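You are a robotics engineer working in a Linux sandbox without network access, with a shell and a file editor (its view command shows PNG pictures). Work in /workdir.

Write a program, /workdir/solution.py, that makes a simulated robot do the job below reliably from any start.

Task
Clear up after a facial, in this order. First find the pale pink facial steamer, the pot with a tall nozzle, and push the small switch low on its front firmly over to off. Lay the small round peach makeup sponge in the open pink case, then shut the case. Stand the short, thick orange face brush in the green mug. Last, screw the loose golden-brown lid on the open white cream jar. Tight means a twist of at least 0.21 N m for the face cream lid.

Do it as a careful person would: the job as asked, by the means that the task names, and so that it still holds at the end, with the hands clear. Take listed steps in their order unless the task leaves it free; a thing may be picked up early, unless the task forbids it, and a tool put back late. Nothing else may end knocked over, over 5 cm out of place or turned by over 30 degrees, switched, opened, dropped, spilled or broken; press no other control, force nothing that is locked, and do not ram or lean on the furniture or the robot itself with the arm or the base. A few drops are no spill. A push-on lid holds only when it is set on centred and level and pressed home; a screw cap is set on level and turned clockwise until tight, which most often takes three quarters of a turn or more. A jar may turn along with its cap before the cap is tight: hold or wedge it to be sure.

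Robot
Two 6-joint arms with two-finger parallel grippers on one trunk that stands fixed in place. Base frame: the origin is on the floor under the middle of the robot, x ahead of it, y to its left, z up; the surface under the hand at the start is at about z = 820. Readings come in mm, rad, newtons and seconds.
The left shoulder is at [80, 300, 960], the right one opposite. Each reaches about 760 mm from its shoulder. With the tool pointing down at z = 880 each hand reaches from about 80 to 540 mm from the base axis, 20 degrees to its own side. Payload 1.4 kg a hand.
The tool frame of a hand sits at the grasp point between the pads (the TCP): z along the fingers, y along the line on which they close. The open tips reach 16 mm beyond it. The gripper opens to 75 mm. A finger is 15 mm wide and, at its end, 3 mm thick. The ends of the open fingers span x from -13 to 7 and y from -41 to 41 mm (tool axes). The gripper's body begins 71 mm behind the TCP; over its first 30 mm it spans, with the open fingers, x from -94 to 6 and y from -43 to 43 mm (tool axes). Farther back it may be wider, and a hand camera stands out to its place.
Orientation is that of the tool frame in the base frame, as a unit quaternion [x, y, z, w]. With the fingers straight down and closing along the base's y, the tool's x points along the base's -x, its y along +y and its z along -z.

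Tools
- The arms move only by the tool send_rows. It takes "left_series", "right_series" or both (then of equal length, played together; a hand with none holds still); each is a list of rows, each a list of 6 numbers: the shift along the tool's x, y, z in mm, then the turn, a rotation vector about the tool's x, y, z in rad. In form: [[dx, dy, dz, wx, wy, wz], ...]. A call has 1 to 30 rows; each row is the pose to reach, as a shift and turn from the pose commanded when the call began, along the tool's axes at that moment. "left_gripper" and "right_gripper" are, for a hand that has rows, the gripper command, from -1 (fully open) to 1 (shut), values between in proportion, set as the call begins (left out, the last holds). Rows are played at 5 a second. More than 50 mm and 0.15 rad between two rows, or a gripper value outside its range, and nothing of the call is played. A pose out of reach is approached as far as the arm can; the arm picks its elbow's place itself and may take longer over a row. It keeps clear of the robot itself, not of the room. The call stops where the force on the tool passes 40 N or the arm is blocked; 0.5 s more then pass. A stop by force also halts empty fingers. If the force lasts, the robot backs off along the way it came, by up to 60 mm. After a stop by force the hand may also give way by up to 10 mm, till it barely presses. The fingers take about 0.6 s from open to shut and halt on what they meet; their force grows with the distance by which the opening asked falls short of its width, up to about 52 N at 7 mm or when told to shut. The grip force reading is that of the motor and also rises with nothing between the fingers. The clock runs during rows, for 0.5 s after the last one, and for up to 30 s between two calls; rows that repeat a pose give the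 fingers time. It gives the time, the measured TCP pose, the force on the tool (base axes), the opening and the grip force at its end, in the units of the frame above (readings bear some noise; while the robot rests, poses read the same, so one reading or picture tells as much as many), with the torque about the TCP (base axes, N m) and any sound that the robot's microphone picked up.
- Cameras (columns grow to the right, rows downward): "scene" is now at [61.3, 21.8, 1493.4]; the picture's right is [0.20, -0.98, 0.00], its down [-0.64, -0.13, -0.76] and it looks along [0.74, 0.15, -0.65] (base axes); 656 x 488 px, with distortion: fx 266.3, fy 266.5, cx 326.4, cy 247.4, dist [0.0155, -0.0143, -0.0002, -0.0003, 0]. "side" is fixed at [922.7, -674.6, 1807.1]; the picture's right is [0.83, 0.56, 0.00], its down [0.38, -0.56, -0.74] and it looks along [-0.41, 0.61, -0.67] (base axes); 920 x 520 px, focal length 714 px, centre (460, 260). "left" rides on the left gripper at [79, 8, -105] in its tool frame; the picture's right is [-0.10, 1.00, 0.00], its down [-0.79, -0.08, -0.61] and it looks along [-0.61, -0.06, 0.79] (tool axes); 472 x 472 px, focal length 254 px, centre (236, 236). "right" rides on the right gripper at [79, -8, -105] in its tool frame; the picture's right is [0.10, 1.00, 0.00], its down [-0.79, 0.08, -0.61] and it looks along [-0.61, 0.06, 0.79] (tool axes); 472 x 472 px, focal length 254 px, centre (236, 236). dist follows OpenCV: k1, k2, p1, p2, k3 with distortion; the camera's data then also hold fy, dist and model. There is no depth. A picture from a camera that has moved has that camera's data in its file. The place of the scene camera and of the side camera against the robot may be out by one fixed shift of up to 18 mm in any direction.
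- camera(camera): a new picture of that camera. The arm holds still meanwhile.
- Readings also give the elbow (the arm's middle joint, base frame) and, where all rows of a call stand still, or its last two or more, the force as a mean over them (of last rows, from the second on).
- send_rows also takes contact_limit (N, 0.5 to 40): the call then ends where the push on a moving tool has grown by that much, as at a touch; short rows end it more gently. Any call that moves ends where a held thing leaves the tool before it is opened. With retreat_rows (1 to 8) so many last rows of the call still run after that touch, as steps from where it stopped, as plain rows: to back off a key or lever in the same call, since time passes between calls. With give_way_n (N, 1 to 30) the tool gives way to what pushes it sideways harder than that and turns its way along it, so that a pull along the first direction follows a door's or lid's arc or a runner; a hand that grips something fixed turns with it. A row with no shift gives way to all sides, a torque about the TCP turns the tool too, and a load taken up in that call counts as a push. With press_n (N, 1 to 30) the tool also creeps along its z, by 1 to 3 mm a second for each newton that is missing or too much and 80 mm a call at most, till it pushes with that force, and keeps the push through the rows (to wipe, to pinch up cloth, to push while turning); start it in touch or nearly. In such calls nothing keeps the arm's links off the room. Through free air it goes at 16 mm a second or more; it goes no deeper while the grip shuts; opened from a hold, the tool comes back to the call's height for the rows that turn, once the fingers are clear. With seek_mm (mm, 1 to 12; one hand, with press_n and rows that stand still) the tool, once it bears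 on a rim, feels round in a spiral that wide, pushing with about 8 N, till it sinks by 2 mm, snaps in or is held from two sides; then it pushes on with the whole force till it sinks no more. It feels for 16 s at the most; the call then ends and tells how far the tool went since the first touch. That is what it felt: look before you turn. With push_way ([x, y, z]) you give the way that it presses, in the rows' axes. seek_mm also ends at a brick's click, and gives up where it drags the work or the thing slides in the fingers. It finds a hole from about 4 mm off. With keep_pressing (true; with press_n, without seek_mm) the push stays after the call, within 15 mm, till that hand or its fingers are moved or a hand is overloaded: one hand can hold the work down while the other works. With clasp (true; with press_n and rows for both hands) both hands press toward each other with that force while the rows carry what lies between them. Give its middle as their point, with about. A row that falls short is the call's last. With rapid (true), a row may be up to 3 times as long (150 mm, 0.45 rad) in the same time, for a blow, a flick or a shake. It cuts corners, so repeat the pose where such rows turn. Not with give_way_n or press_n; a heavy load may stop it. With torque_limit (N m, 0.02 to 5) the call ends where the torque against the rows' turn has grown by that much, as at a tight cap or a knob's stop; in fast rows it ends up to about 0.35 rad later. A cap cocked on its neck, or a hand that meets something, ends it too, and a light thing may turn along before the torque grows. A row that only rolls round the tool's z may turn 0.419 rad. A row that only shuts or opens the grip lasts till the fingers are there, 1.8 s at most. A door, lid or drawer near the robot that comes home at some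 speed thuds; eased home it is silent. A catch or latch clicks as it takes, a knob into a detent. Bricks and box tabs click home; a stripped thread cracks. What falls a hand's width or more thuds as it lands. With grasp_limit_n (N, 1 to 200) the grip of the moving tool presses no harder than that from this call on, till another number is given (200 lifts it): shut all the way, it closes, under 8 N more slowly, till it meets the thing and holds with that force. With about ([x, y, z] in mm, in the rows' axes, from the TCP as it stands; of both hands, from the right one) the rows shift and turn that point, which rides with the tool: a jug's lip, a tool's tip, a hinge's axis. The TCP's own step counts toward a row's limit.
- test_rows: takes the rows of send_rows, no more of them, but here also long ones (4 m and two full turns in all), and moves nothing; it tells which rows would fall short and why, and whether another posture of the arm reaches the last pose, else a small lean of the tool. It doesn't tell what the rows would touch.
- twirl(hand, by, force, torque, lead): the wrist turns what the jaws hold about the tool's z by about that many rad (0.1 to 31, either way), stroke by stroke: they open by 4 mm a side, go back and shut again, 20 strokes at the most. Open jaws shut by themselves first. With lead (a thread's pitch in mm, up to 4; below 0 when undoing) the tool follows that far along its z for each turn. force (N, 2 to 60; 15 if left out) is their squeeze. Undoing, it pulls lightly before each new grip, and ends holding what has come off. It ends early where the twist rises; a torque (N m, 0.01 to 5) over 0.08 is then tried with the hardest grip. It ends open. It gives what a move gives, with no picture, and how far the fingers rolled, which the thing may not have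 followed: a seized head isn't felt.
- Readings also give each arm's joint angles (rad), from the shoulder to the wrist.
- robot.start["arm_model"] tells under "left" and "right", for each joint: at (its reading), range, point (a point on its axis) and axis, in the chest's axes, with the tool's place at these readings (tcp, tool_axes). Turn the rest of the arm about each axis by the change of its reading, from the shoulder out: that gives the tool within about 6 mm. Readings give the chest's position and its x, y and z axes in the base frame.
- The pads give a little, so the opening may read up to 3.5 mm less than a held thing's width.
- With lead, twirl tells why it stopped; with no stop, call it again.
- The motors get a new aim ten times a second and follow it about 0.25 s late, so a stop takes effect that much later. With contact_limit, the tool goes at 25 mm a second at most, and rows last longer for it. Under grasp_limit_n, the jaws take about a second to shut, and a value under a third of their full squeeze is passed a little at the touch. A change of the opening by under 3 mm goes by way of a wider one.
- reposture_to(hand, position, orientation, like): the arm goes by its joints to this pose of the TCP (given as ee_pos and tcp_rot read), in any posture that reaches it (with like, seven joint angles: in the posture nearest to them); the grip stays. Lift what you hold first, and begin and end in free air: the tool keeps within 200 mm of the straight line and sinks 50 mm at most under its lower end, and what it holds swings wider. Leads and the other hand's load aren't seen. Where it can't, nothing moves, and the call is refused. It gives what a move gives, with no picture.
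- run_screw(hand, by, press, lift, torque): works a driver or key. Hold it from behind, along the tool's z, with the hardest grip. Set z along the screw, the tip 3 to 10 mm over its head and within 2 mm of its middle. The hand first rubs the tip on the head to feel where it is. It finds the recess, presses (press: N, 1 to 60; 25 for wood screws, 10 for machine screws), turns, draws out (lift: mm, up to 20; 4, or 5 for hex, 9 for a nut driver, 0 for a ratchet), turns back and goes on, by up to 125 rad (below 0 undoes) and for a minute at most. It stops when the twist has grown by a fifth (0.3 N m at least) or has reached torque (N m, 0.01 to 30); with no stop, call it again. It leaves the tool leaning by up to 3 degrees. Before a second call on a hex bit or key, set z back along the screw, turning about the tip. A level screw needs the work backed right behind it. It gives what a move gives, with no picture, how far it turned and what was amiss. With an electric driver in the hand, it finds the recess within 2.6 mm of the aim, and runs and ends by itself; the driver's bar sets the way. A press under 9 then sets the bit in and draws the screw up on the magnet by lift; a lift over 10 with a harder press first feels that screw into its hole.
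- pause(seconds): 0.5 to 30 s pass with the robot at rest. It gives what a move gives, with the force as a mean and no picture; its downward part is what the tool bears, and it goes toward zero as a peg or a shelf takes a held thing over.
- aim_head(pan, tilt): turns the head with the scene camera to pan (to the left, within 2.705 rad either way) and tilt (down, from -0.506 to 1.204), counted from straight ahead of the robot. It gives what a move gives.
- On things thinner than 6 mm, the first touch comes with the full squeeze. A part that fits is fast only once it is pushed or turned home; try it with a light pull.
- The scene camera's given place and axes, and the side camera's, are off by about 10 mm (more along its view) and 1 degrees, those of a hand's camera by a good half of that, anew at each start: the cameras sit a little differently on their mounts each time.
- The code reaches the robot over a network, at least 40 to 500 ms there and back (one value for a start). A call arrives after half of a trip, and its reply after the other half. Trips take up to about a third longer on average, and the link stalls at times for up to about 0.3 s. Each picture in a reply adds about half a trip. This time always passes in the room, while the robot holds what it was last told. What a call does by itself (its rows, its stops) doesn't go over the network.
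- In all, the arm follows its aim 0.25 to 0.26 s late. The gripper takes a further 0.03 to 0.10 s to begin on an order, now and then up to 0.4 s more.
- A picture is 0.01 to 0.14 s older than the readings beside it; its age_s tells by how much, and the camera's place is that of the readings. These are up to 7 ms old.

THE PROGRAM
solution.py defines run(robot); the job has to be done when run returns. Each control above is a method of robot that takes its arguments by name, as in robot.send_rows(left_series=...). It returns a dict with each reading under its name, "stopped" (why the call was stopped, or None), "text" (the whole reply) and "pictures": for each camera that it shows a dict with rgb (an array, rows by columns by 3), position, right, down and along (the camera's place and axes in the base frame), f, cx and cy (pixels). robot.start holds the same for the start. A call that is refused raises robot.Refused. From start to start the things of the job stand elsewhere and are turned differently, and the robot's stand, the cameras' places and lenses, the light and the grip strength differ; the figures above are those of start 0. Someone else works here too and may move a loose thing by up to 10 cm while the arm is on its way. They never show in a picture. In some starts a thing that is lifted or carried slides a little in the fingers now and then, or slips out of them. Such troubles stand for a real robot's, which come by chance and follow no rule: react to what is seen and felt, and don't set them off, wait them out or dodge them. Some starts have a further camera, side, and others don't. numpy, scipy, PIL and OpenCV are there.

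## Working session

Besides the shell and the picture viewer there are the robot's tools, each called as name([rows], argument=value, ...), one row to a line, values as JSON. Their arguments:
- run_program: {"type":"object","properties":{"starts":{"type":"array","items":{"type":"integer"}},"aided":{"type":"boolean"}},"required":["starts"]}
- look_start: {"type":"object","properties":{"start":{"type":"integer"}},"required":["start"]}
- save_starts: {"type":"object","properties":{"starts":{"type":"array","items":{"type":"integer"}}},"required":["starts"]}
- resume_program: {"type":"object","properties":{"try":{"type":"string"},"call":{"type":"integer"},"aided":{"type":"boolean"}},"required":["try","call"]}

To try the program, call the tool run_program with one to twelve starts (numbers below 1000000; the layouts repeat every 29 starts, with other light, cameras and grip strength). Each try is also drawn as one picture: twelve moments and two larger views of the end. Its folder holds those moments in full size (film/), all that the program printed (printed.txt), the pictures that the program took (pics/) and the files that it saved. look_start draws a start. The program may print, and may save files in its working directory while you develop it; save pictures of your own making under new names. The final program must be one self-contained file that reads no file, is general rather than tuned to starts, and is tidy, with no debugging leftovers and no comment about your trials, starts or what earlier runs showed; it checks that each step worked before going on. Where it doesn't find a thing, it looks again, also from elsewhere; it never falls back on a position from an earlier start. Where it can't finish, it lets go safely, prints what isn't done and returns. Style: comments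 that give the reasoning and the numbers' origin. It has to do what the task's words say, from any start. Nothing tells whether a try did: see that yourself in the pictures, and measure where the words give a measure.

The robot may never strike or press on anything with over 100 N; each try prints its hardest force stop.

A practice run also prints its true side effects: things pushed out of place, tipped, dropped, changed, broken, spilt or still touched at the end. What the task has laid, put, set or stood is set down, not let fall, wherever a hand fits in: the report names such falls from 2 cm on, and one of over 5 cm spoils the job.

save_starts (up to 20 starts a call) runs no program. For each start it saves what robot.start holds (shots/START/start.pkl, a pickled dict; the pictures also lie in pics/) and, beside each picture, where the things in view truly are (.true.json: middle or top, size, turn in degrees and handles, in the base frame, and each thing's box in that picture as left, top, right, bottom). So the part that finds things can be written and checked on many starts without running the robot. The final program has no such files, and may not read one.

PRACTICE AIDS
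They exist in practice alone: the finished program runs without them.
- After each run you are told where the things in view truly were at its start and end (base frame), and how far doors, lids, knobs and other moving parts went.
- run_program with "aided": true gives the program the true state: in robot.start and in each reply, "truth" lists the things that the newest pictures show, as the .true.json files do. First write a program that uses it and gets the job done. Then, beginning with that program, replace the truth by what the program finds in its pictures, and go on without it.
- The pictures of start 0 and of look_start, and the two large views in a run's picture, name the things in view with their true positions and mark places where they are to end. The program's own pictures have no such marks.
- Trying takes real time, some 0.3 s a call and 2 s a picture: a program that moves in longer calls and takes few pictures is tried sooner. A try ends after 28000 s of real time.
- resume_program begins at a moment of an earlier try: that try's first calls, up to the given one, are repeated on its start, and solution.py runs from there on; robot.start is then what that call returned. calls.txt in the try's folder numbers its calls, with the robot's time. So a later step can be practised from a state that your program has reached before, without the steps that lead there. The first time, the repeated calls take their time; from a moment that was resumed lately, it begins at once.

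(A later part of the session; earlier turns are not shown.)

```bash
cd /workdir && ls && wc -l src/*.py
```

```text
all.txt
build.sh
dev
dump.py
dump2.py
pics
runs
shots
solution.py
src
start0
tr.py
v
  136 src/a_geom.py
   79 src/b_shapes.py
  101 src/c_view.py
  259 src/d_find.py
   96 src/e_belief.py
  196 src/f_arm.py
  141 src/g_room.py
  244 src/h_bench.py
  149 src/i_hands.py
  211 src/j_steps.py
  212 src/k_lid.py
   55 src/l_job.py
 1879 total
```

```bash
cd /workdir && cat src/i_hands.py
```

```text
# ------------------------------------------------------------------------------------- approaching and carrying

def anchor(bench, arm, name, R):
    """What a contact with a thing hangs on: that thing's place, less the place of what is in the hand."""
    return middle(name, bench[name]) - (R @ arm.held.point(0) if arm.held else 0)


def aimed(bench, plan, name):
    """A plan's contact point, kept with its thing as the pictures correct that thing's place."""
    return plan.p + anchor(bench, plan.arm, name, plan.R) - plan.spot


def approach(bench, name, planner, width=None, stops=(1.0, 0.45)):
    """Bring a hand up to a thing by stages, looking at each, and plan anew if the thing has been moved."""
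    for _ in range(6):
        plan = planner()
        if plan.cost == np.inf:
            raise Trouble(f"there is no way to get a hand at the {name}")
        if name not in plan.arm.surveyed:
            bench.survey(plan.arm, name)
            continue
        arm, turn, axis = plan.arm, bench[name][5], plan.arm.held and plan.arm.held.axis()
        plan.spot = anchor(bench, arm, name, plan.R)
        bench.travel(arm, plan.p + plan.out, plan.R, width)
        for stage, share in enumerate(stops):
            if stage:
                arm.settle(aimed(bench, plan, name) + share * plan.out, plan.R, 2.0)
            before = aimed(bench, plan, name)
            if name not in bench.look(arm, name):
                arm.line(plan.p + plan.out, plan.R)
                bench.look(bench.inspect(middle(name, bench[name])), name)
                if name not in bench.seen:
                    raise Lost(name)
                break
            turned = name == "case" and abs(bench[name][5] - turn) > 6 * DEG
            swung = arm.held and norm(arm.held.axis() - axis) > 7 * DEG
            if norm(aimed(bench, plan, name) - before) > (6 if stage else 15) or turned or swung:
                arm.line(plan.p + plan.out, plan.R)
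                bench.look(arm, name)  # someone may still have been pushing it
                break
        else:
            return plan
    raise Trouble(f"the {name} does not keep still")


def plan_pick(bench, name, choices, follow_up):
    """The best grip on a thing among some orientations, counting what `follow_up` says it costs to put it down."""
    hold, pose = HOLDS[name], bench[name]
    (R, lean, tilt), axis = choices, attitude(pose)[:, 2]
    usable, heights, pad = np.arange(len(R)), [hold.height], hold.pad
    if lying(pose):  # a fallen brush is taken across its length, by its head or its belly
        usable, heights, pad = np.flatnonzero(abs(R[:, :, 1] @ axis) < 0.1), [hold.height, 27], [0, 0, 9]
    k, height = grid(usable, heights)
    R, lean, tilt = R[k], lean[k], tilt[k]
    p = pose[:3] + np.outer(height, axis) - R @ pad + np.outer(25 * abs(tilt), UP)  # the lower finger needs room
    out = 60 * unit(UP * 0.5 - R[:, :, 2])
    # No finger may go into the case, or its wall would be pinched along with the thing.
    obstacles = [replace(solid, wall=0) for solid in bench.obstacles(name)]
    # Grips that hold the thing alike differ only in how easy they are to reach.
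    alike = np.column_stack([np.sign(R[:, :, 0] @ axis) * lying(pose), lean, tilt, height])
    plans = [plan_contact(arm, p[k], R[k], out[k], 0.3 * (arm in bench.parked) + 5 * abs(tilt[k]), hold.width,
                          obstacles, least=3, ample=20, floor=TABLE - 18)
             for arm in bench.arms for k in ((alike == kind).all(1) for kind in np.unique(alike, axis=0))]
    total, k = cheapest(np.array([plan.cost for plan in plans]), batch=1, extra=lambda ks: [
        follow_up(bench, plans[k].arm, Grip(name, pose, (plans[k].p, plans[k].R))).cost for k in ks])
    plans[k].cost = total
    return plans[k]


def take(bench, name, planner, squeeze=None):
    """Close a hand on a thing where it stands."""
    hold = HOLDS[name]
    plan = approach(bench, name, planner, hold.width)
    arm = plan.arm
    arm.settle(aimed(bench, plan, name) + 0.15 * plan.out, plan.R, 1.5)
    arm.settle(aimed(bench, plan, name), plan.R)
    try:
        arm.jaws(0, grasp_limit_n=squeeze or hold.squeeze)
        if not hold.least < arm.width < hold.most:
            raise Lost(name)
    except Trouble:
        arm.jaws(hold.width)
        raise
    pose, (p, R) = bench[name], arm.pose()
    pose[:3] -= R[:, 1] * ((place([0, 0, hold.height], pose) - p) @ R[:, 1])  # the jaws centre it
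    arm.held = Grip(name, pose, (p, R))
    bench.known.remove(name)
    return plan


def release(arm, width, way):
    """Open the jaws and draw the hand off.  Returns where the thing was left."""
    grip, (p, R), arm.held = arm.held, arm.pose(), None
    arm.jaws(width)
    arm.shift(way, step=8)
    return p + R @ grip.point(0)


def uprights(grip, R, allowed):
    """Of some tool axes, those that hold a thing within an angle of upright or nearly; the latter are righted."""
    axis = R @ grip.axis()
    tilt = np.arccos(np.clip(axis[:, 2], -1, 1))
    excess = np.maximum(tilt - allowed, 0)
    keep = excess < 6 * DEG
    return (rot(unit(np.cross(axis, UP)) * excess[:, None]) @ R)[keep], (tilt - excess)[keep]


def plan_set_down(bench, arm, grip, wish):
    """The free place on the counter nearest to a wish where a held thing can be left, much as it was found."""
    spots = np.column_stack(grid(bench.front() + np.arange(90, 300, 30), np.arange(-180, 400, 30), [TABLE + 15]))
    obstacles, down = bench.obstacles(grip.name), lying(grip.pose)
    room = np.min([solid.distance(spots) for solid in obstacles] + [np.full(len(spots), 200)], axis=0)
    cost = norm(spots[:, :2] - wish[:2]) / 100 + cramped(room - 35 * down, 50, 130)
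    righting = np.cross(attitude(grip.pose)[:, 2], UP) * (not down)  # it may have swung in the fingers
    R = about_z(np.arange(0, 360, 15) * DEG) @ rot(righting) @ grip.frame[1]
    k, j = grid(np.argsort(cost)[:12], np.arange(len(R)))
    p = spots[k] - R[j] @ grip.point(HEIGHT[grip.name] / 2)
    p[:, 2] = TABLE - (grip.cloud()[:, :3] @ R[0, 2]).min()
    # The wrist can right a lying brush only if its head points away from the robot.
    cost = cost[k] + 4 * down * (1 - R[j, 0] @ grip.axis())
    return plan_contact(arm, p, R[j], 50 * unit(UP - R[j][:, :, 2]), cost, OPEN, obstacles, 3, 20, TABLE - 18)


def set_down(bench, arm, wish):
    name, plan = arm.held.name, plan_set_down(bench, arm, arm.held, wish)
    if plan.cost == np.inf:
        raise Trouble(f"there is no place to set the {name} down")
    bench.travel(arm, plan.p + plan.out, plan.R)
    arm.line(plan.p + 0.15 * plan.out, plan.R, 12)
    arm.line(plan.p - 2 * UP, plan.R, 4)
    bench.enter(name, standing(*release(arm, HOLDS[name].width, plan.out)[:2]))
    if name not in bench.look(arm, name):
        bench.known.remove(name)


def pick(bench, name, choices, follow_up):
    plan = take(bench, name, lambda: plan_pick(bench, name, choices, follow_up))
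    plan.arm.shift(0.4 * plan.out + 5 * UP, step=8)
    return plan.arm


def fetch(bench, name, choices, follow_up, dearest=np.inf):
    """Pick a thing up.  If no grip suits both its place and its goal, it is first brought between the arms."""
    if plan_pick(bench, name, choices, follow_up).cost >= dearest:
        between_arms, any_way = np.array([400.0, 0.0]), orientations(np.arange(-40, 56, 5), np.arange(-16, 17, 8), 6)
        arm = pick(bench, name, any_way, lambda *args: plan_set_down(*args, between_arms))
        set_down(bench, arm, between_arms)
        bench.need(name)
    return pick(bench, name, choices, follow_up)
```

```bash
cd /workdir && cat src/j_steps.py
```

```text
# ------------------------------------------------------------------------------------------------- the steamer

def plan_switch(bench, height):
    """The fingers lie one above the other, the lower tip on the counter and the upper one at a height."""
    azimuth, lean, roll, rise = grid(np.arange(-60, 61, 7.5) * DEG, np.arange(30, 62, 3) * DEG, [-90 * DEG, 90 * DEG],
                                     [0.5, 1.5, 4])
    pose = bench["switch"]
    R = about_z(pose[5]) @ tool_axes(azimuth, lean, roll)
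    inward = heading(pose[5])
    out = 55 * unit(np.outer(rise, UP) - inward - R[:, :, 2])
    cost = 3 * (1 - R[:, :, 2] @ inward) + 0.1 * rise
    p = place([-7, 0, 0], pose) + height / 2 * UP - R @ TIP
    obstacles = bench.obstacles("switch") + solids("switch", pose)[1:]
    return min((plan_contact(arm, p, R, out, cost, 8, obstacles, 6, 24, TABLE - 24) for arm in bench.arms),
               key=lambda plan: plan.cost)


def switch_off(bench):
    """Push the rocker's lower half, which stands out while it is on, till it clicks over.

    It has to be met 7 to 10 mm above the counter, or the steamer slides away first.  The stretched arm cannot hold
    a height that well, so the lower finger glides on the counter and the gap between the fingers sets the height.
    """
    bench.need("switch")
    height = (8.3, 9.3, 7.8)[bench.tries % 3]
    plan = approach(bench, "switch", lambda: plan_switch(bench, height), 12, stops=(1.0, 0.55))
    arm, inward, arm.heard = plan.arm, heading(bench["switch"][5]), ""
    face = aimed(bench, plan, "switch")

    def depth():
        return (arm.pose()[0] - face) @ inward

    arm.jaws(height / abs(plan.R[2, 1]) - 6)  # each fingertip is 3 mm thick
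    arm.settle(face - 10 * inward + 6 * UP, plan.R, 3.0)
    arm.play([(face - 10 * inward, plan.R)] * 4, push=np.outer([1, 2, 2.5, 2.5], -UP))
    force = 2.0  # against the friction of the counter and the joints; it grows whenever the tip lags
    while "click" not in arm.heard and depth() < 7 and force < 20:  # the rocker's edge travels 3 mm
        was = depth()
        with suppress(Trouble):  # at this stretch the joints' friction alone can read as a force stop
            arm.play([(face + (was + step) * inward, plan.R) for step in (1, 2, 3)], push=force * inward - 2.5 * UP)
        force += 1.5 * (depth() < was + 2)
    clicked = "click" in arm.heard  # one that comes later is the rocker falling back
    arm.play([(face + (-12 * inward + 8 * UP) * share, plan.R) for share in (0, 0.5, 1)])
    arm.line(face + plan.out, plan.R)
    arm.rebase()
    # A picture checks the ear: a fit that starts from the right state stays within 3 degrees of it.
    angle = -ROCKER if clicked else ROCKER
    bench.belief.put("switch", np.append(bench["switch"][:6], angle), ON_COUNTER)
    bench.look(arm, "switch")
    sighting = find(bench.view, "switch", np.append(bench["switch"][:6], angle), 20, bench.view.blind)
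    if clicked == bool(sighting and abs(sighting.pose[6] - angle) > 5 * DEG):
        raise Trouble("the switch did not go over to off")


# ----------------------------------------------------------------------------------------- the sponge and case

def plan_sponge_drop(bench, arm, grip):
    R, tilt = uprights(grip, orientations(np.arange(-30, 61, 6), np.arange(-30, 31, 10))[0], 35 * DEG)
    k, fall = grid(np.arange(len(R)), [1.0, 9, 17, 26, 35])
    R, tilt = R[k], tilt[k]
    height = 3 + fall + np.hypot(SPONGE_R * np.sin(tilt), SPONGE_H / 2 * np.cos(tilt))
    p = bench["case"][:3] + np.outer(height, UP) - R @ grip.point(SPONGE_H / 2)
    cost = (tilt / (25 * DEG)) ** 2 + (fall / 14) ** 2
    return plan_contact(arm, p, R, np.outer(np.maximum(48 - fall, 22), UP), cost, 58, bench.obstacles("sponge"), 2, 8)


def pat(bench, spot):
    """Press lightly on a spot over the case with the shut fingertips."""
    R = orientations(np.arange(-20, 56, 5), np.arange(-30, 31, 15))[0]
    plan = min((plan_contact(arm, spot - 6 * UP - R @ TIP, R, np.tile(45 * UP, (len(R), 1)), 1 + R[:, 2, 2], 0,
                             bench.obstacles(), 1, 8) for arm in bench.arms), key=lambda plan: plan.cost)
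    if plan.cost == np.inf:
        raise Trouble("there is no way to get a finger at the sponge")
    bench.travel(plan.arm, plan.p + plan.out, plan.R, 0)
    plan.arm.settle(plan.p + 12 * UP, plan.R, 2.0)
    plan.arm.play([(plan.p, plan.R)] * 4, push=np.outer([1, 2, 3, 4], -UP))
    plan.arm.line(plan.p + plan.out, plan.R, 10)


def sponge_inside(bench):
    """Whether the sponge is seen to lie in the case, below its rim.  If it is caught on the rim, it is patted in."""
    for _ in range(4):
        bench.look(bench.inspect(middle("case", bench["case"]), 90), "case")
        view, case = bench.view, bench["case"]
        walls = np.zeros_like(view.blind)
        paint(walls, hulls(view, "case", case)[0])
        paint(walls, view.project(place(case_ring(CASE_H, 4), case)), 0)
        if (view.eye[0] - place(HINGE, case)) @ attitude(case)[:, 1] > 0:  # seen from behind its lid
            paint(walls, hulls(view, "case", case)[1])
        sighting = find(view, "sponge", np.append(case[:3] + 3 * UP, np.zeros(4)), 40, view.blind | walls,
                        freedom=np.array([30, 30, 15, 0.2, 0.2, 0.01, 0.01]))
        if not sighting:
            return False
        top = max(shape("sponge", sighting.pose)[0], key=lambda point: point[2])
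        if top[2] < TABLE + CASE_H + 2:
            return True
        inner = np.array([CASE_L - 16, CASE_W - 16, 60])
        pat(bench, place(np.clip((top - case[:3]) @ attitude(case), -inner, inner), case))
    raise Trouble("the sponge stays on the case's rim")


def stow_sponge(bench):
    bench.need("case")
    if "sponge" in bench.known or not sponge_inside(bench):
        bench.need("sponge")
        offset = (bench["sponge"][:3] - bench["case"][:3]) @ attitude(bench["case"])
        if (abs(offset[:2]) < [CASE_L - 20, CASE_W - 20]).all():  # it showed from elsewhere, and is in there
            bench.known.remove("sponge")
        else:
            lay_sponge(bench)
    bench.put_away.add("sponge")


def lay_sponge(bench):
    # Past a cost of 4.5 it would have to be let go from high up, or much tilted.
    arm = fetch(bench, "sponge", orientations(np.arange(0, 56, 5)), plan_sponge_drop, dearest=4.5)
    plan = approach(bench, "case", lambda: plan_sponge_drop(bench, arm, arm.held), stops=(1.0, 0.9))
    arm.settle(aimed(bench, plan, "case") + 0.5 * plan.out, plan.R, 1.5)
    arm.settle(aimed(bench, plan, "case"), plan.R, 1.5)
    release(arm, 59, plan.out)
    if not sponge_inside(bench):
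        raise Lost("sponge")


def plan_shut(bench):
    """A fingertip's way from behind the open lid, along its arc, till it lies shut."""
    pose = bench["case"]
    angles = np.append(np.arange(pose[6], 4 * DEG, -8 * DEG), 0)
    spots = np.array([place(swung([0, -20, 40.5], angle), pose) for angle in angles])
    normals = np.array([attitude(pose) @ rot([-angle, 0, 0])[:, 2] for angle in angles])
    R = orientations(np.arange(-20, 56, 7.5), (-30, -15, 0, 15, 30), 15)[0]
    others, best = bench.obstacles("case"), Plan()

    def touching(arm, R, step):
        """Where the tool is when it touches the lid at one of the angles, and how far its tip then stands off."""
        lid, off = solids("case", np.append(pose[:6], angles[step]))[1:], np.zeros(len(R))
        for _ in range(3):
            p = spots[step] + np.outer(off, normals[step]) - R @ TIP
            off -= np.minimum(clearance(arm, p, R, 0, lid), 0) * 1.3
        return spots[step] + np.outer(off, normals[step]) - R @ TIP, off

    for arm in bench.arms:
        ends = [spots[0] + 15 * normals[0] + 35 * UP, spots[0] + 15 * normals[0], spots[len(spots) // 2], spots[-1]]
        able = R[np.all([arm.reaches(end - R @ TIP, R) for end in ends], 0)]
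        if not len(able):
            continue
        p, off = touching(arm, able, 0)
        last = touching(arm, able, -1)[0]
        cost = off / 6 + (1 + able[:, 2, 2]) + 0.3 * (arm in bench.parked) + 0.5 * strain(arm, last, able)
        cost += cramped(clearance(arm, last, able, 0, others), 8, 25)
        plan = plan_contact(arm, p + 13 * normals[0], able, np.tile(35 * UP, (len(able), 1)), cost, 0,
                            bench.obstacles(), 5, 10)
        if plan.cost < best.cost:
            best, plan.sequel = plan, [touching(arm, plan.R[None], k)[0][0] - plan.p for k in range(len(angles))]
    return best


def shut_case(bench):
    bench.need("case")
    plan = approach(bench, "case", lambda: plan_shut(bench), 0, stops=(1.0, 1.0))
    arm, start, arm.heard = plan.arm, aimed(bench, plan, "case"), ""
    arm.settle(start, plan.R, 2.0)
    # The hinge is damped: at over some 12 mm a second the light case slides off ahead of the finger.
    arm.play([(start + offset, plan.R) for offset in polyline([np.zeros(3)] + plan.sequel, 3.5)])
    shut = start + plan.sequel[-1]
    for force in (3, 6, 10, 15):  # its catch takes at about 4 N
        if "click" not in arm.heard:
            arm.play([(shut, plan.R)] * 3, push=-force * UP)
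    arm.play([(shut + height * UP, plan.R) for height in (0, 10, 25, 45)])
    bench.belief.put("case", np.append(bench["case"][:6], 0), ON_COUNTER + [0, 0, 0, 0, 0, 0, 0.1])
    if "case" not in bench.look(bench.inspect(middle("case", bench["case"]), 100), "case"):
        bench.known.remove("case")
    if "click" not in arm.heard or bench["case"][6] > 12 * DEG:
        raise Trouble("the case did not click shut")


# --------------------------------------------------------------------------------------------------- the brush

def plan_brush_drop(bench, arm, grip):
    R, tilt = uprights(grip, orientations(np.arange(-60, 81, 5))[0], 15 * DEG)
    p = bench["mug"][:3] + 5 * UP - R @ grip.point(0) - 55 * R @ grip.axis() * [1, 1, 0]
    return plan_contact(arm, p, R, np.tile(112 * UP, (len(R), 1)), (tilt / (6 * DEG)) ** 2, 36,
                        bench.obstacles("brush"), 3, 12)


def brush_inside(bench):
    """Whether the brush's colour shows in and just over the mug's mouth, and not beside it."""
    bench.look(bench.inspect(place([0, 0, MUG_H], bench["mug"]), 80), "mug")
    view, shares = bench.view, []
    for radius in (MUG_R + 4, MUG_R + 30):
        mouth = np.zeros_like(view.blind)
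        ring = view.project(place(lathe([(MUG_H, radius), (HEIGHT["brush"] + 8, radius)]), bench["mug"]))
        paint(mouth, cv2.convexHull(ring.astype(np.float32))[:, 0])
        shares.append((view.colour("brush") * (mouth > view.blind)).sum())
    scale = view.focal[0] / norm(place([0, 0, MUG_H], bench["mug"]) - view.eye[0])
    return shares[0] > max(200 * scale ** 2, 0.8 * shares[1])  # its head alone shows 350 square millimetres


def stand_brush(bench):
    bench.need("mug")
    if "brush" in bench.known or not brush_inside(bench):
        bench.need("brush")
        leans = np.arange(-30 * lying(bench["brush"]), 51, 5)
        arm = fetch(bench, "brush", orientations(leans), plan_brush_drop)
        plan = approach(bench, "mug", lambda: plan_brush_drop(bench, arm, arm.held), stops=(1.0, 0.97))
        arm.settle(aimed(bench, plan, "mug") + 0.2 * plan.out, plan.R, 3)
        arm.settle(aimed(bench, plan, "mug"), plan.R, 1.5)
        release(arm, 36, 55 * unit(UP - plan.R[:, 2]))
        if not brush_inside(bench):
            raise Lost("brush")
    bench.put_away.add("brush")
```

```bash
cd /workdir && cat src/k_lid.py src/l_job.py
```

```text
# ----------------------------------------------------------------------------------------------------- the lid
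# No second hand fits at the jar, so the hand that turns the lid also holds the jar, by pressing it on the counter.
# The jar then bears 0.008 N m for each newton before it turns along.

TIGHT = 0.21  # N m, from the task
ROLL_FRICTION = 0.05  # N m of the twist reading that the wrist itself takes
TWIST_NOISE = 0.06  # N m; twice the scatter of that friction
FIRM = 36.0  # a press that stays safely under the robot's stop at 40 N
NEAR = 365.0  # the shoulder can give that press up to this far from its axis


def lid_poses(grip, foot, R, turns):
    """Tool poses that hold the lid with its foot at a point, turned clockwise by some angles."""
    return [(foot - A @ grip.point(0), A) for A in about_z(-np.asarray(turns, float)) @ R]


def free_turn(bench, arm, p, R, foot):
    """For tool poses at the lid, how far they can turn clockwise about the jar's axis, up to 120 degrees."""
    free, going = np.zeros(len(R)), np.arange(len(R))
    for turn in np.arange(10, 121, 10) * DEG:
        A, spots = about_z(-turn) @ R[going], foot + (p[going] - foot) @ about_z(-turn).T
        able = arm.reaches(spots, A)
        if able.any():
            able[able] = clearance(arm, spots[able], A[able], OPEN, bench.obstacles("lid", "jar")) > 12
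        going = going[able]
        free[going] = turn
        if not len(going):
            break
    return free


def plan_lid_seat(bench, arm, grip):
    R = uprights(grip, orientations(np.arange(-10, 51, 5))[0], 0)[0]
    seat = bench["jar"][:3] + JAR_H * UP
    R = R[arm.reaches(seat - R @ grip.point(0), R)]
    if not len(R):
        return Plan()
    p = seat - R @ grip.point(0)
    free = free_turn(bench, arm, p, R, seat)
    # The way in starts so far up and out that the camera sees the whole jar past the lid's near edge.
    outward, camera = unit(-R[:, :, 0] * [1, 1, 0]), R @ (arm.mount[0] - grip.point(0))
    slope = (norm(camera[:, :2]) - LID_R) / np.maximum(camera[:, 2], 1)
    out = 55 * UP + np.maximum(LID_R + NECK_R + 10 - 55 * slope, 0)[:, None] * outward
    cost = cramped(free, 35 * DEG, 100 * DEG) + 2 * (1 + R[:, 2, 2])
    return plan_contact(arm, p, R, out, cost, 70, bench.obstacles("lid", "jar"), 5, 20)


def twist(arm, foot, R, turns, forces):
    """Turn the lid through some angles while pressing it down.  Returns the twist that it bears at the end."""
    turns, forces = np.broadcast_arrays(turns, forces)
    arm.play(lid_poses(arm.held, foot, R, turns), push=np.outer(forces, -UP), at=arm.held.point(0))
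    return arm.torque[2] - ROLL_FRICTION


@contextmanager
def on_jar(bench, arm):
    """For work with the lid on the jar.  Whatever happens, the lid is let go there, and then looked at."""
    try:
        yield
    finally:
        if arm.held:
            foot = release(arm, OPEN, 45 * unit(0.5 * UP - arm.pose()[1][:, 2]))
            bench.belief.put("lid", [*foot[:2], TABLE + SUNK, 0, 0, 0, 0], [10, 10, 6, 0.1, 0.1, 0.01, 0.01])
            bench.belief.put("jar", standing(*foot[:2]), ON_COUNTER)
            bench.known = bench.known - {"jar"} | {"lid"}
    if "lid" not in bench.look(arm, "lid") and "lid" not in bench.look(bench.inspect(bench["lid"][:3]), "lid"):
        raise Lost("lid")


def seat_lid(bench):
    """Set the lid on the jar and give it its first turn.

    The lid has half a millimetre of play on the neck, less than the arm can aim.  So it is tipped, hooked over the
    neck with its low edge, and levelled while it draws the light jar along, which centres the jar under it.
    """
    if bench["lid"][2] < TABLE + 20:  # else an earlier try left it askew on the jar, which it hides
        bench.need("jar")
    arm = fetch(bench, "lid", orientations(np.arange(0, 51, 5)), plan_lid_seat)
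    bench.known.add("jar")
    plan = approach(bench, "jar", lambda: plan_lid_seat(bench, arm, arm.held), stops=(1.0, 1.0))
    grip, home = arm.held, bench["jar"][:3]
    bench.homes.setdefault("jar", home)
    level = uprights(grip, plan.R[None], 0)[0][0]
    outward = unit(-level[:, 0] * [1, 1, 0])

    def tipped(ahead, height, tilt):
        R = rot(tilt * DEG * np.cross(outward, UP)) @ level
        return home + ahead * outward + (JAR_H + height) * UP - R @ grip.point(0), R

    arm.line(*tipped(-5, 22, 10))
    arm.settle(*tipped(-5, 8, 10))
    arm.settle(*tipped(-5, 1, 10), 1.5, step=2)
    foot = home + 7 * outward + SUNK * UP
    turn = free_turn(bench, arm, *map(np.array, zip(*lid_poses(grip, foot, level, [0]))), foot)[0]
    with on_jar(bench, arm):
        arm.play([tipped(*row) for row in np.linspace([-5, 1, 10], [3, -1, 10], 6)])
        arm.play([tipped(*row) for row in np.linspace([3, -1, 10], [7, -10, 0], 8)])
        twist(arm, foot, level, 0, [2.5, 5, 7.5, 10])
        twist(arm, foot, level, np.linspace(0, turn, 22), np.linspace(10, 14, 22))
        twist(arm, foot, level, turn, [10, 7, 3, 0])
    if abs(bench["lid"][2] - TABLE - SUNK) > 4 or norm(bench["lid"][3:5]) > 5 * DEG:
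        raise Trouble("the lid does not sit down on the jar")
    bench.put_away.add("jar")


def plan_stroke(bench):
    """A grip on the lid from which the hand can turn far and press hard."""
    pose, hold = bench["lid"], HOLDS["lid"]
    axes, leans, _ = orientations(np.arange(0, 46, 5))
    plans = []
    for arm in bench.arms:
        spots = place([0, 0, hold.height], pose) - axes @ hold.pad
        able = arm.reaches(spots, axes)
        if able.any():
            p, R = spots[able], axes[able]
            cost = cramped(free_turn(bench, arm, p, R, pose[:3]), 25 * DEG, 120 * DEG)
            cost += (leans[able] / (10 * DEG) - 1) ** 2 + norm(pose[:2] - arm.chain.foot[:2]) / 50
            plans.append(plan_contact(arm, p, R, 45 * unit(0.5 * UP - R[:, :, 2]), cost, OPEN, bench.obstacles("lid"),
                                      5, 20))
    return min(plans, key=lambda plan: plan.cost, default=Plan())


def plan_slide(bench, goals):
    """A grip on the lid by which the capped jar can be slid straight to one of some places."""
    pose, hold, obstacles = bench["lid"], HOLDS["lid"], bench.obstacles("lid")
    R = orientations(np.arange(0, 51, 5))[0]
    p, out, best = place([0, 0, hold.height], pose) - R @ hold.pad, 45 * unit(0.5 * UP - R[:, :, 2]), Plan()
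    for goal in goals:
        way = np.append(goal[:2] - pose[:2], 0)
        track = pose[:3] + np.outer(np.linspace(0.2, 1, 9), way)
        room = min([solid.distance(track).min() - JAR_R for solid in obstacles] + [50])
        for arm in bench.arms:
            able = arm.reaches(p, R) & arm.reaches(p + way, R) & arm.reaches(p + way + out, R)
            if able.any():
                gap = np.min([clearance(arm, p[able] + t * way, R[able], OPEN, obstacles) for t in (0.3, 0.6, 1)], 0)
                cost = norm(way) / 100 + cramped(room, 8, 50) + cramped(gap, 5, 20) + (1 + R[able, 2, 2])
                plan = plan_contact(arm, p[able], R[able], out[able], cost + strain(arm, p[able] + way, R[able]),
                                    OPEN, obstacles, 5, 20)
                if plan.cost < best.cost:
                    best, plan.sequel = plan, goal
    return best


def slide_jar(bench, goals):
    plan = take(bench, "lid", lambda: plan_slide(bench, goals))
    p, R = plan.arm.pose()
    with on_jar(bench, plan.arm):
        plan.arm.settle(p + np.append(plan.sequel[:2] - plan.arm.held.pose[:2], 0), R, 4.0, step=7)


def stroke(bench, arm, twists):
    """Press hard on the held lid and turn it in steps, keeping the run of high twists that it has borne."""
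    (p, R), foot, force = arm.pose(), arm.held.pose[:3], FIRM - bench.tries
    turns = np.arange(0, free_turn(bench, arm, p[None], R[None], foot)[0] + DEG, 15 * DEG)

    def sunk():  # under this load the arm reads a centimetre too low, and the press has to count from there
        now, axes = arm.pose()
        return np.append(foot[:2], (now + axes @ arm.held.point(0))[2])

    twist(arm, foot, R, 0, np.linspace(5, force, 6))
    twist(arm, sunk(), R, 0, [force] * 2)
    along = 0.0
    for start, end in zip(turns, turns[1:]):
        torque = twist(arm, sunk(), R, np.linspace(start, end, 5)[1:], force)
        # The free thread takes 0.04 N m.  From its seat on the twist rises by 0.011 a degree, so the jar begins
        # to turn along in the second such step, and does so all through the third.
        twists = twists + [torque] if torque > 0.14 else []
        along += (end - start) * (len(twists) > 1)
        if len(twists) == 3:
            break
    twist(arm, foot, R, end, np.linspace(force - 8, 2, 5))
    twist(arm, foot, R, np.linspace(end, end - along, 7), 2)  # hardly pressed, the jar follows the lid back
    return twists


def tighten(bench):
    """Turn the lid stroke by stroke.  Returns the greatest twist at which the jar turned along with it.

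    A jar that has begun to creep sideways turns along more easily, so a scant result is bettered with a fresh grip.
    """
    twists, results = [], []
    for _ in range(9):
        arm = take(bench, "lid", lambda: plan_stroke(bench), squeeze=200).arm
        with on_jar(bench, arm):
            twists = stroke(bench, arm, twists)
        if len(twists) == 3:
            results.append(np.mean(twists[1:]))
            if results[-1] > TIGHT + TWIST_NOISE or len(results) == 3:
                return max(results)
            twists = twists[-1:]
    raise Trouble("the lid turns without coming tight")


def screw_lid(bench):
    """Cap the jar, slide it to where the arm can press hardest, tighten it there, and slide it back."""
    bench.need("lid")
    if "jar" not in bench.put_away:
        seat_lid(bench)
    if bench.twist < TIGHT:
        foot = min((arm.chain.foot for arm in bench.arms), key=lambda foot: norm(bench["lid"][:2] - foot[:2]))
        goals = foot + NEAR * heading(np.arange(-50, 51, 5) * DEG)
        goals[:, 0] = np.maximum(goals[:, 0], bench.front() + JAR_R + 25)
        cost = norm(goals[:, :2] - bench["lid"][:2]) + 6 * norm(goals[:, :2] - foot[:2])
        goals = goals[np.argsort(cost)[:7 + 3 * bench.tries]]
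        gain = norm(bench["lid"][:2] - foot[:2]) - norm(goals[0][:2] - foot[:2])
        if gain > 15 and plan_slide(bench, goals).cost < np.inf:
            slide_jar(bench, goals)
        bench.twist = tighten(bench)
    if norm(bench["lid"][:2] - bench.homes["jar"][:2]) > 15:
        slide_jar(bench, [bench.homes["jar"]])
    if bench.twist < TIGHT:
        raise Trouble(f"the jar turns along at {bench.twist:.2f} N m")
# ----------------------------------------------------------------------------------------------------- the job

STEPS = (("switch the steamer off", switch_off), ("lay the sponge in the case", stow_sponge),
         ("shut the case", shut_case), ("stand the brush in the mug", stand_brush),
         ("screw the lid tight on the jar", screw_lid))


def prepare(bench):
    """Find all the things, and have the left hand's camera place them: the head's is up to 25 mm out."""
    if not bench.tries:
        for arm in bench.arms:  # a hand may start right beside a thing, so it first goes up
            arm.view(bench.robot.start)
            arm.line(arm.pose()[0] + [-30, 0, 120], tool_axes(0.0, 10 * DEG), 30)
    bench.search(*THINGS)
    for name in ("mug", "brush", "jar", "lid", "case", "sponge"):
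        if name in bench.known and norm(bench[name][:2] - bench.arms[0].chain.foot[:2]) < 660:
            bench.survey(bench.arms[0], name)


def back_off(bench, trouble):
    """After a mishap: set down what is held, draw the hand away, and forget the place that proved wrong."""
    if isinstance(trouble, Lost):
        bench.known.discard(trouble.name)
    for arm in set(bench.arms) - bench.parked:
        if arm.held:
            set_down(bench, arm, arm.pose()[0])
        else:
            arm.shift(40 * unit(0.5 * UP - arm.pose()[1][:, 2]))
        arm.rebase()


def attempt(bench, step):
    """Try a step up to six times.  Returns what went wrong the last time, or None if it is done."""
    last = None
    for bench.tries in range(6):
        try:
            if last:
                back_off(bench, last)
            return step(bench)
        except (Trouble, bench.robot.Refused) as trouble:
            last = trouble
    with suppress(Trouble, bench.robot.Refused):
        back_off(bench, last)
    return last


def run(robot):
    bench = Bench(robot)
    attempt(bench, prepare)
    for index, (_, step) in enumerate(STEPS):
        trouble = attempt(bench, step)
        if trouble:
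            print(f"Not done: {'; '.join(words for words, _ in STEPS[index:])}.  Stopped because {trouble}.")
            return
    print("All done.")
```

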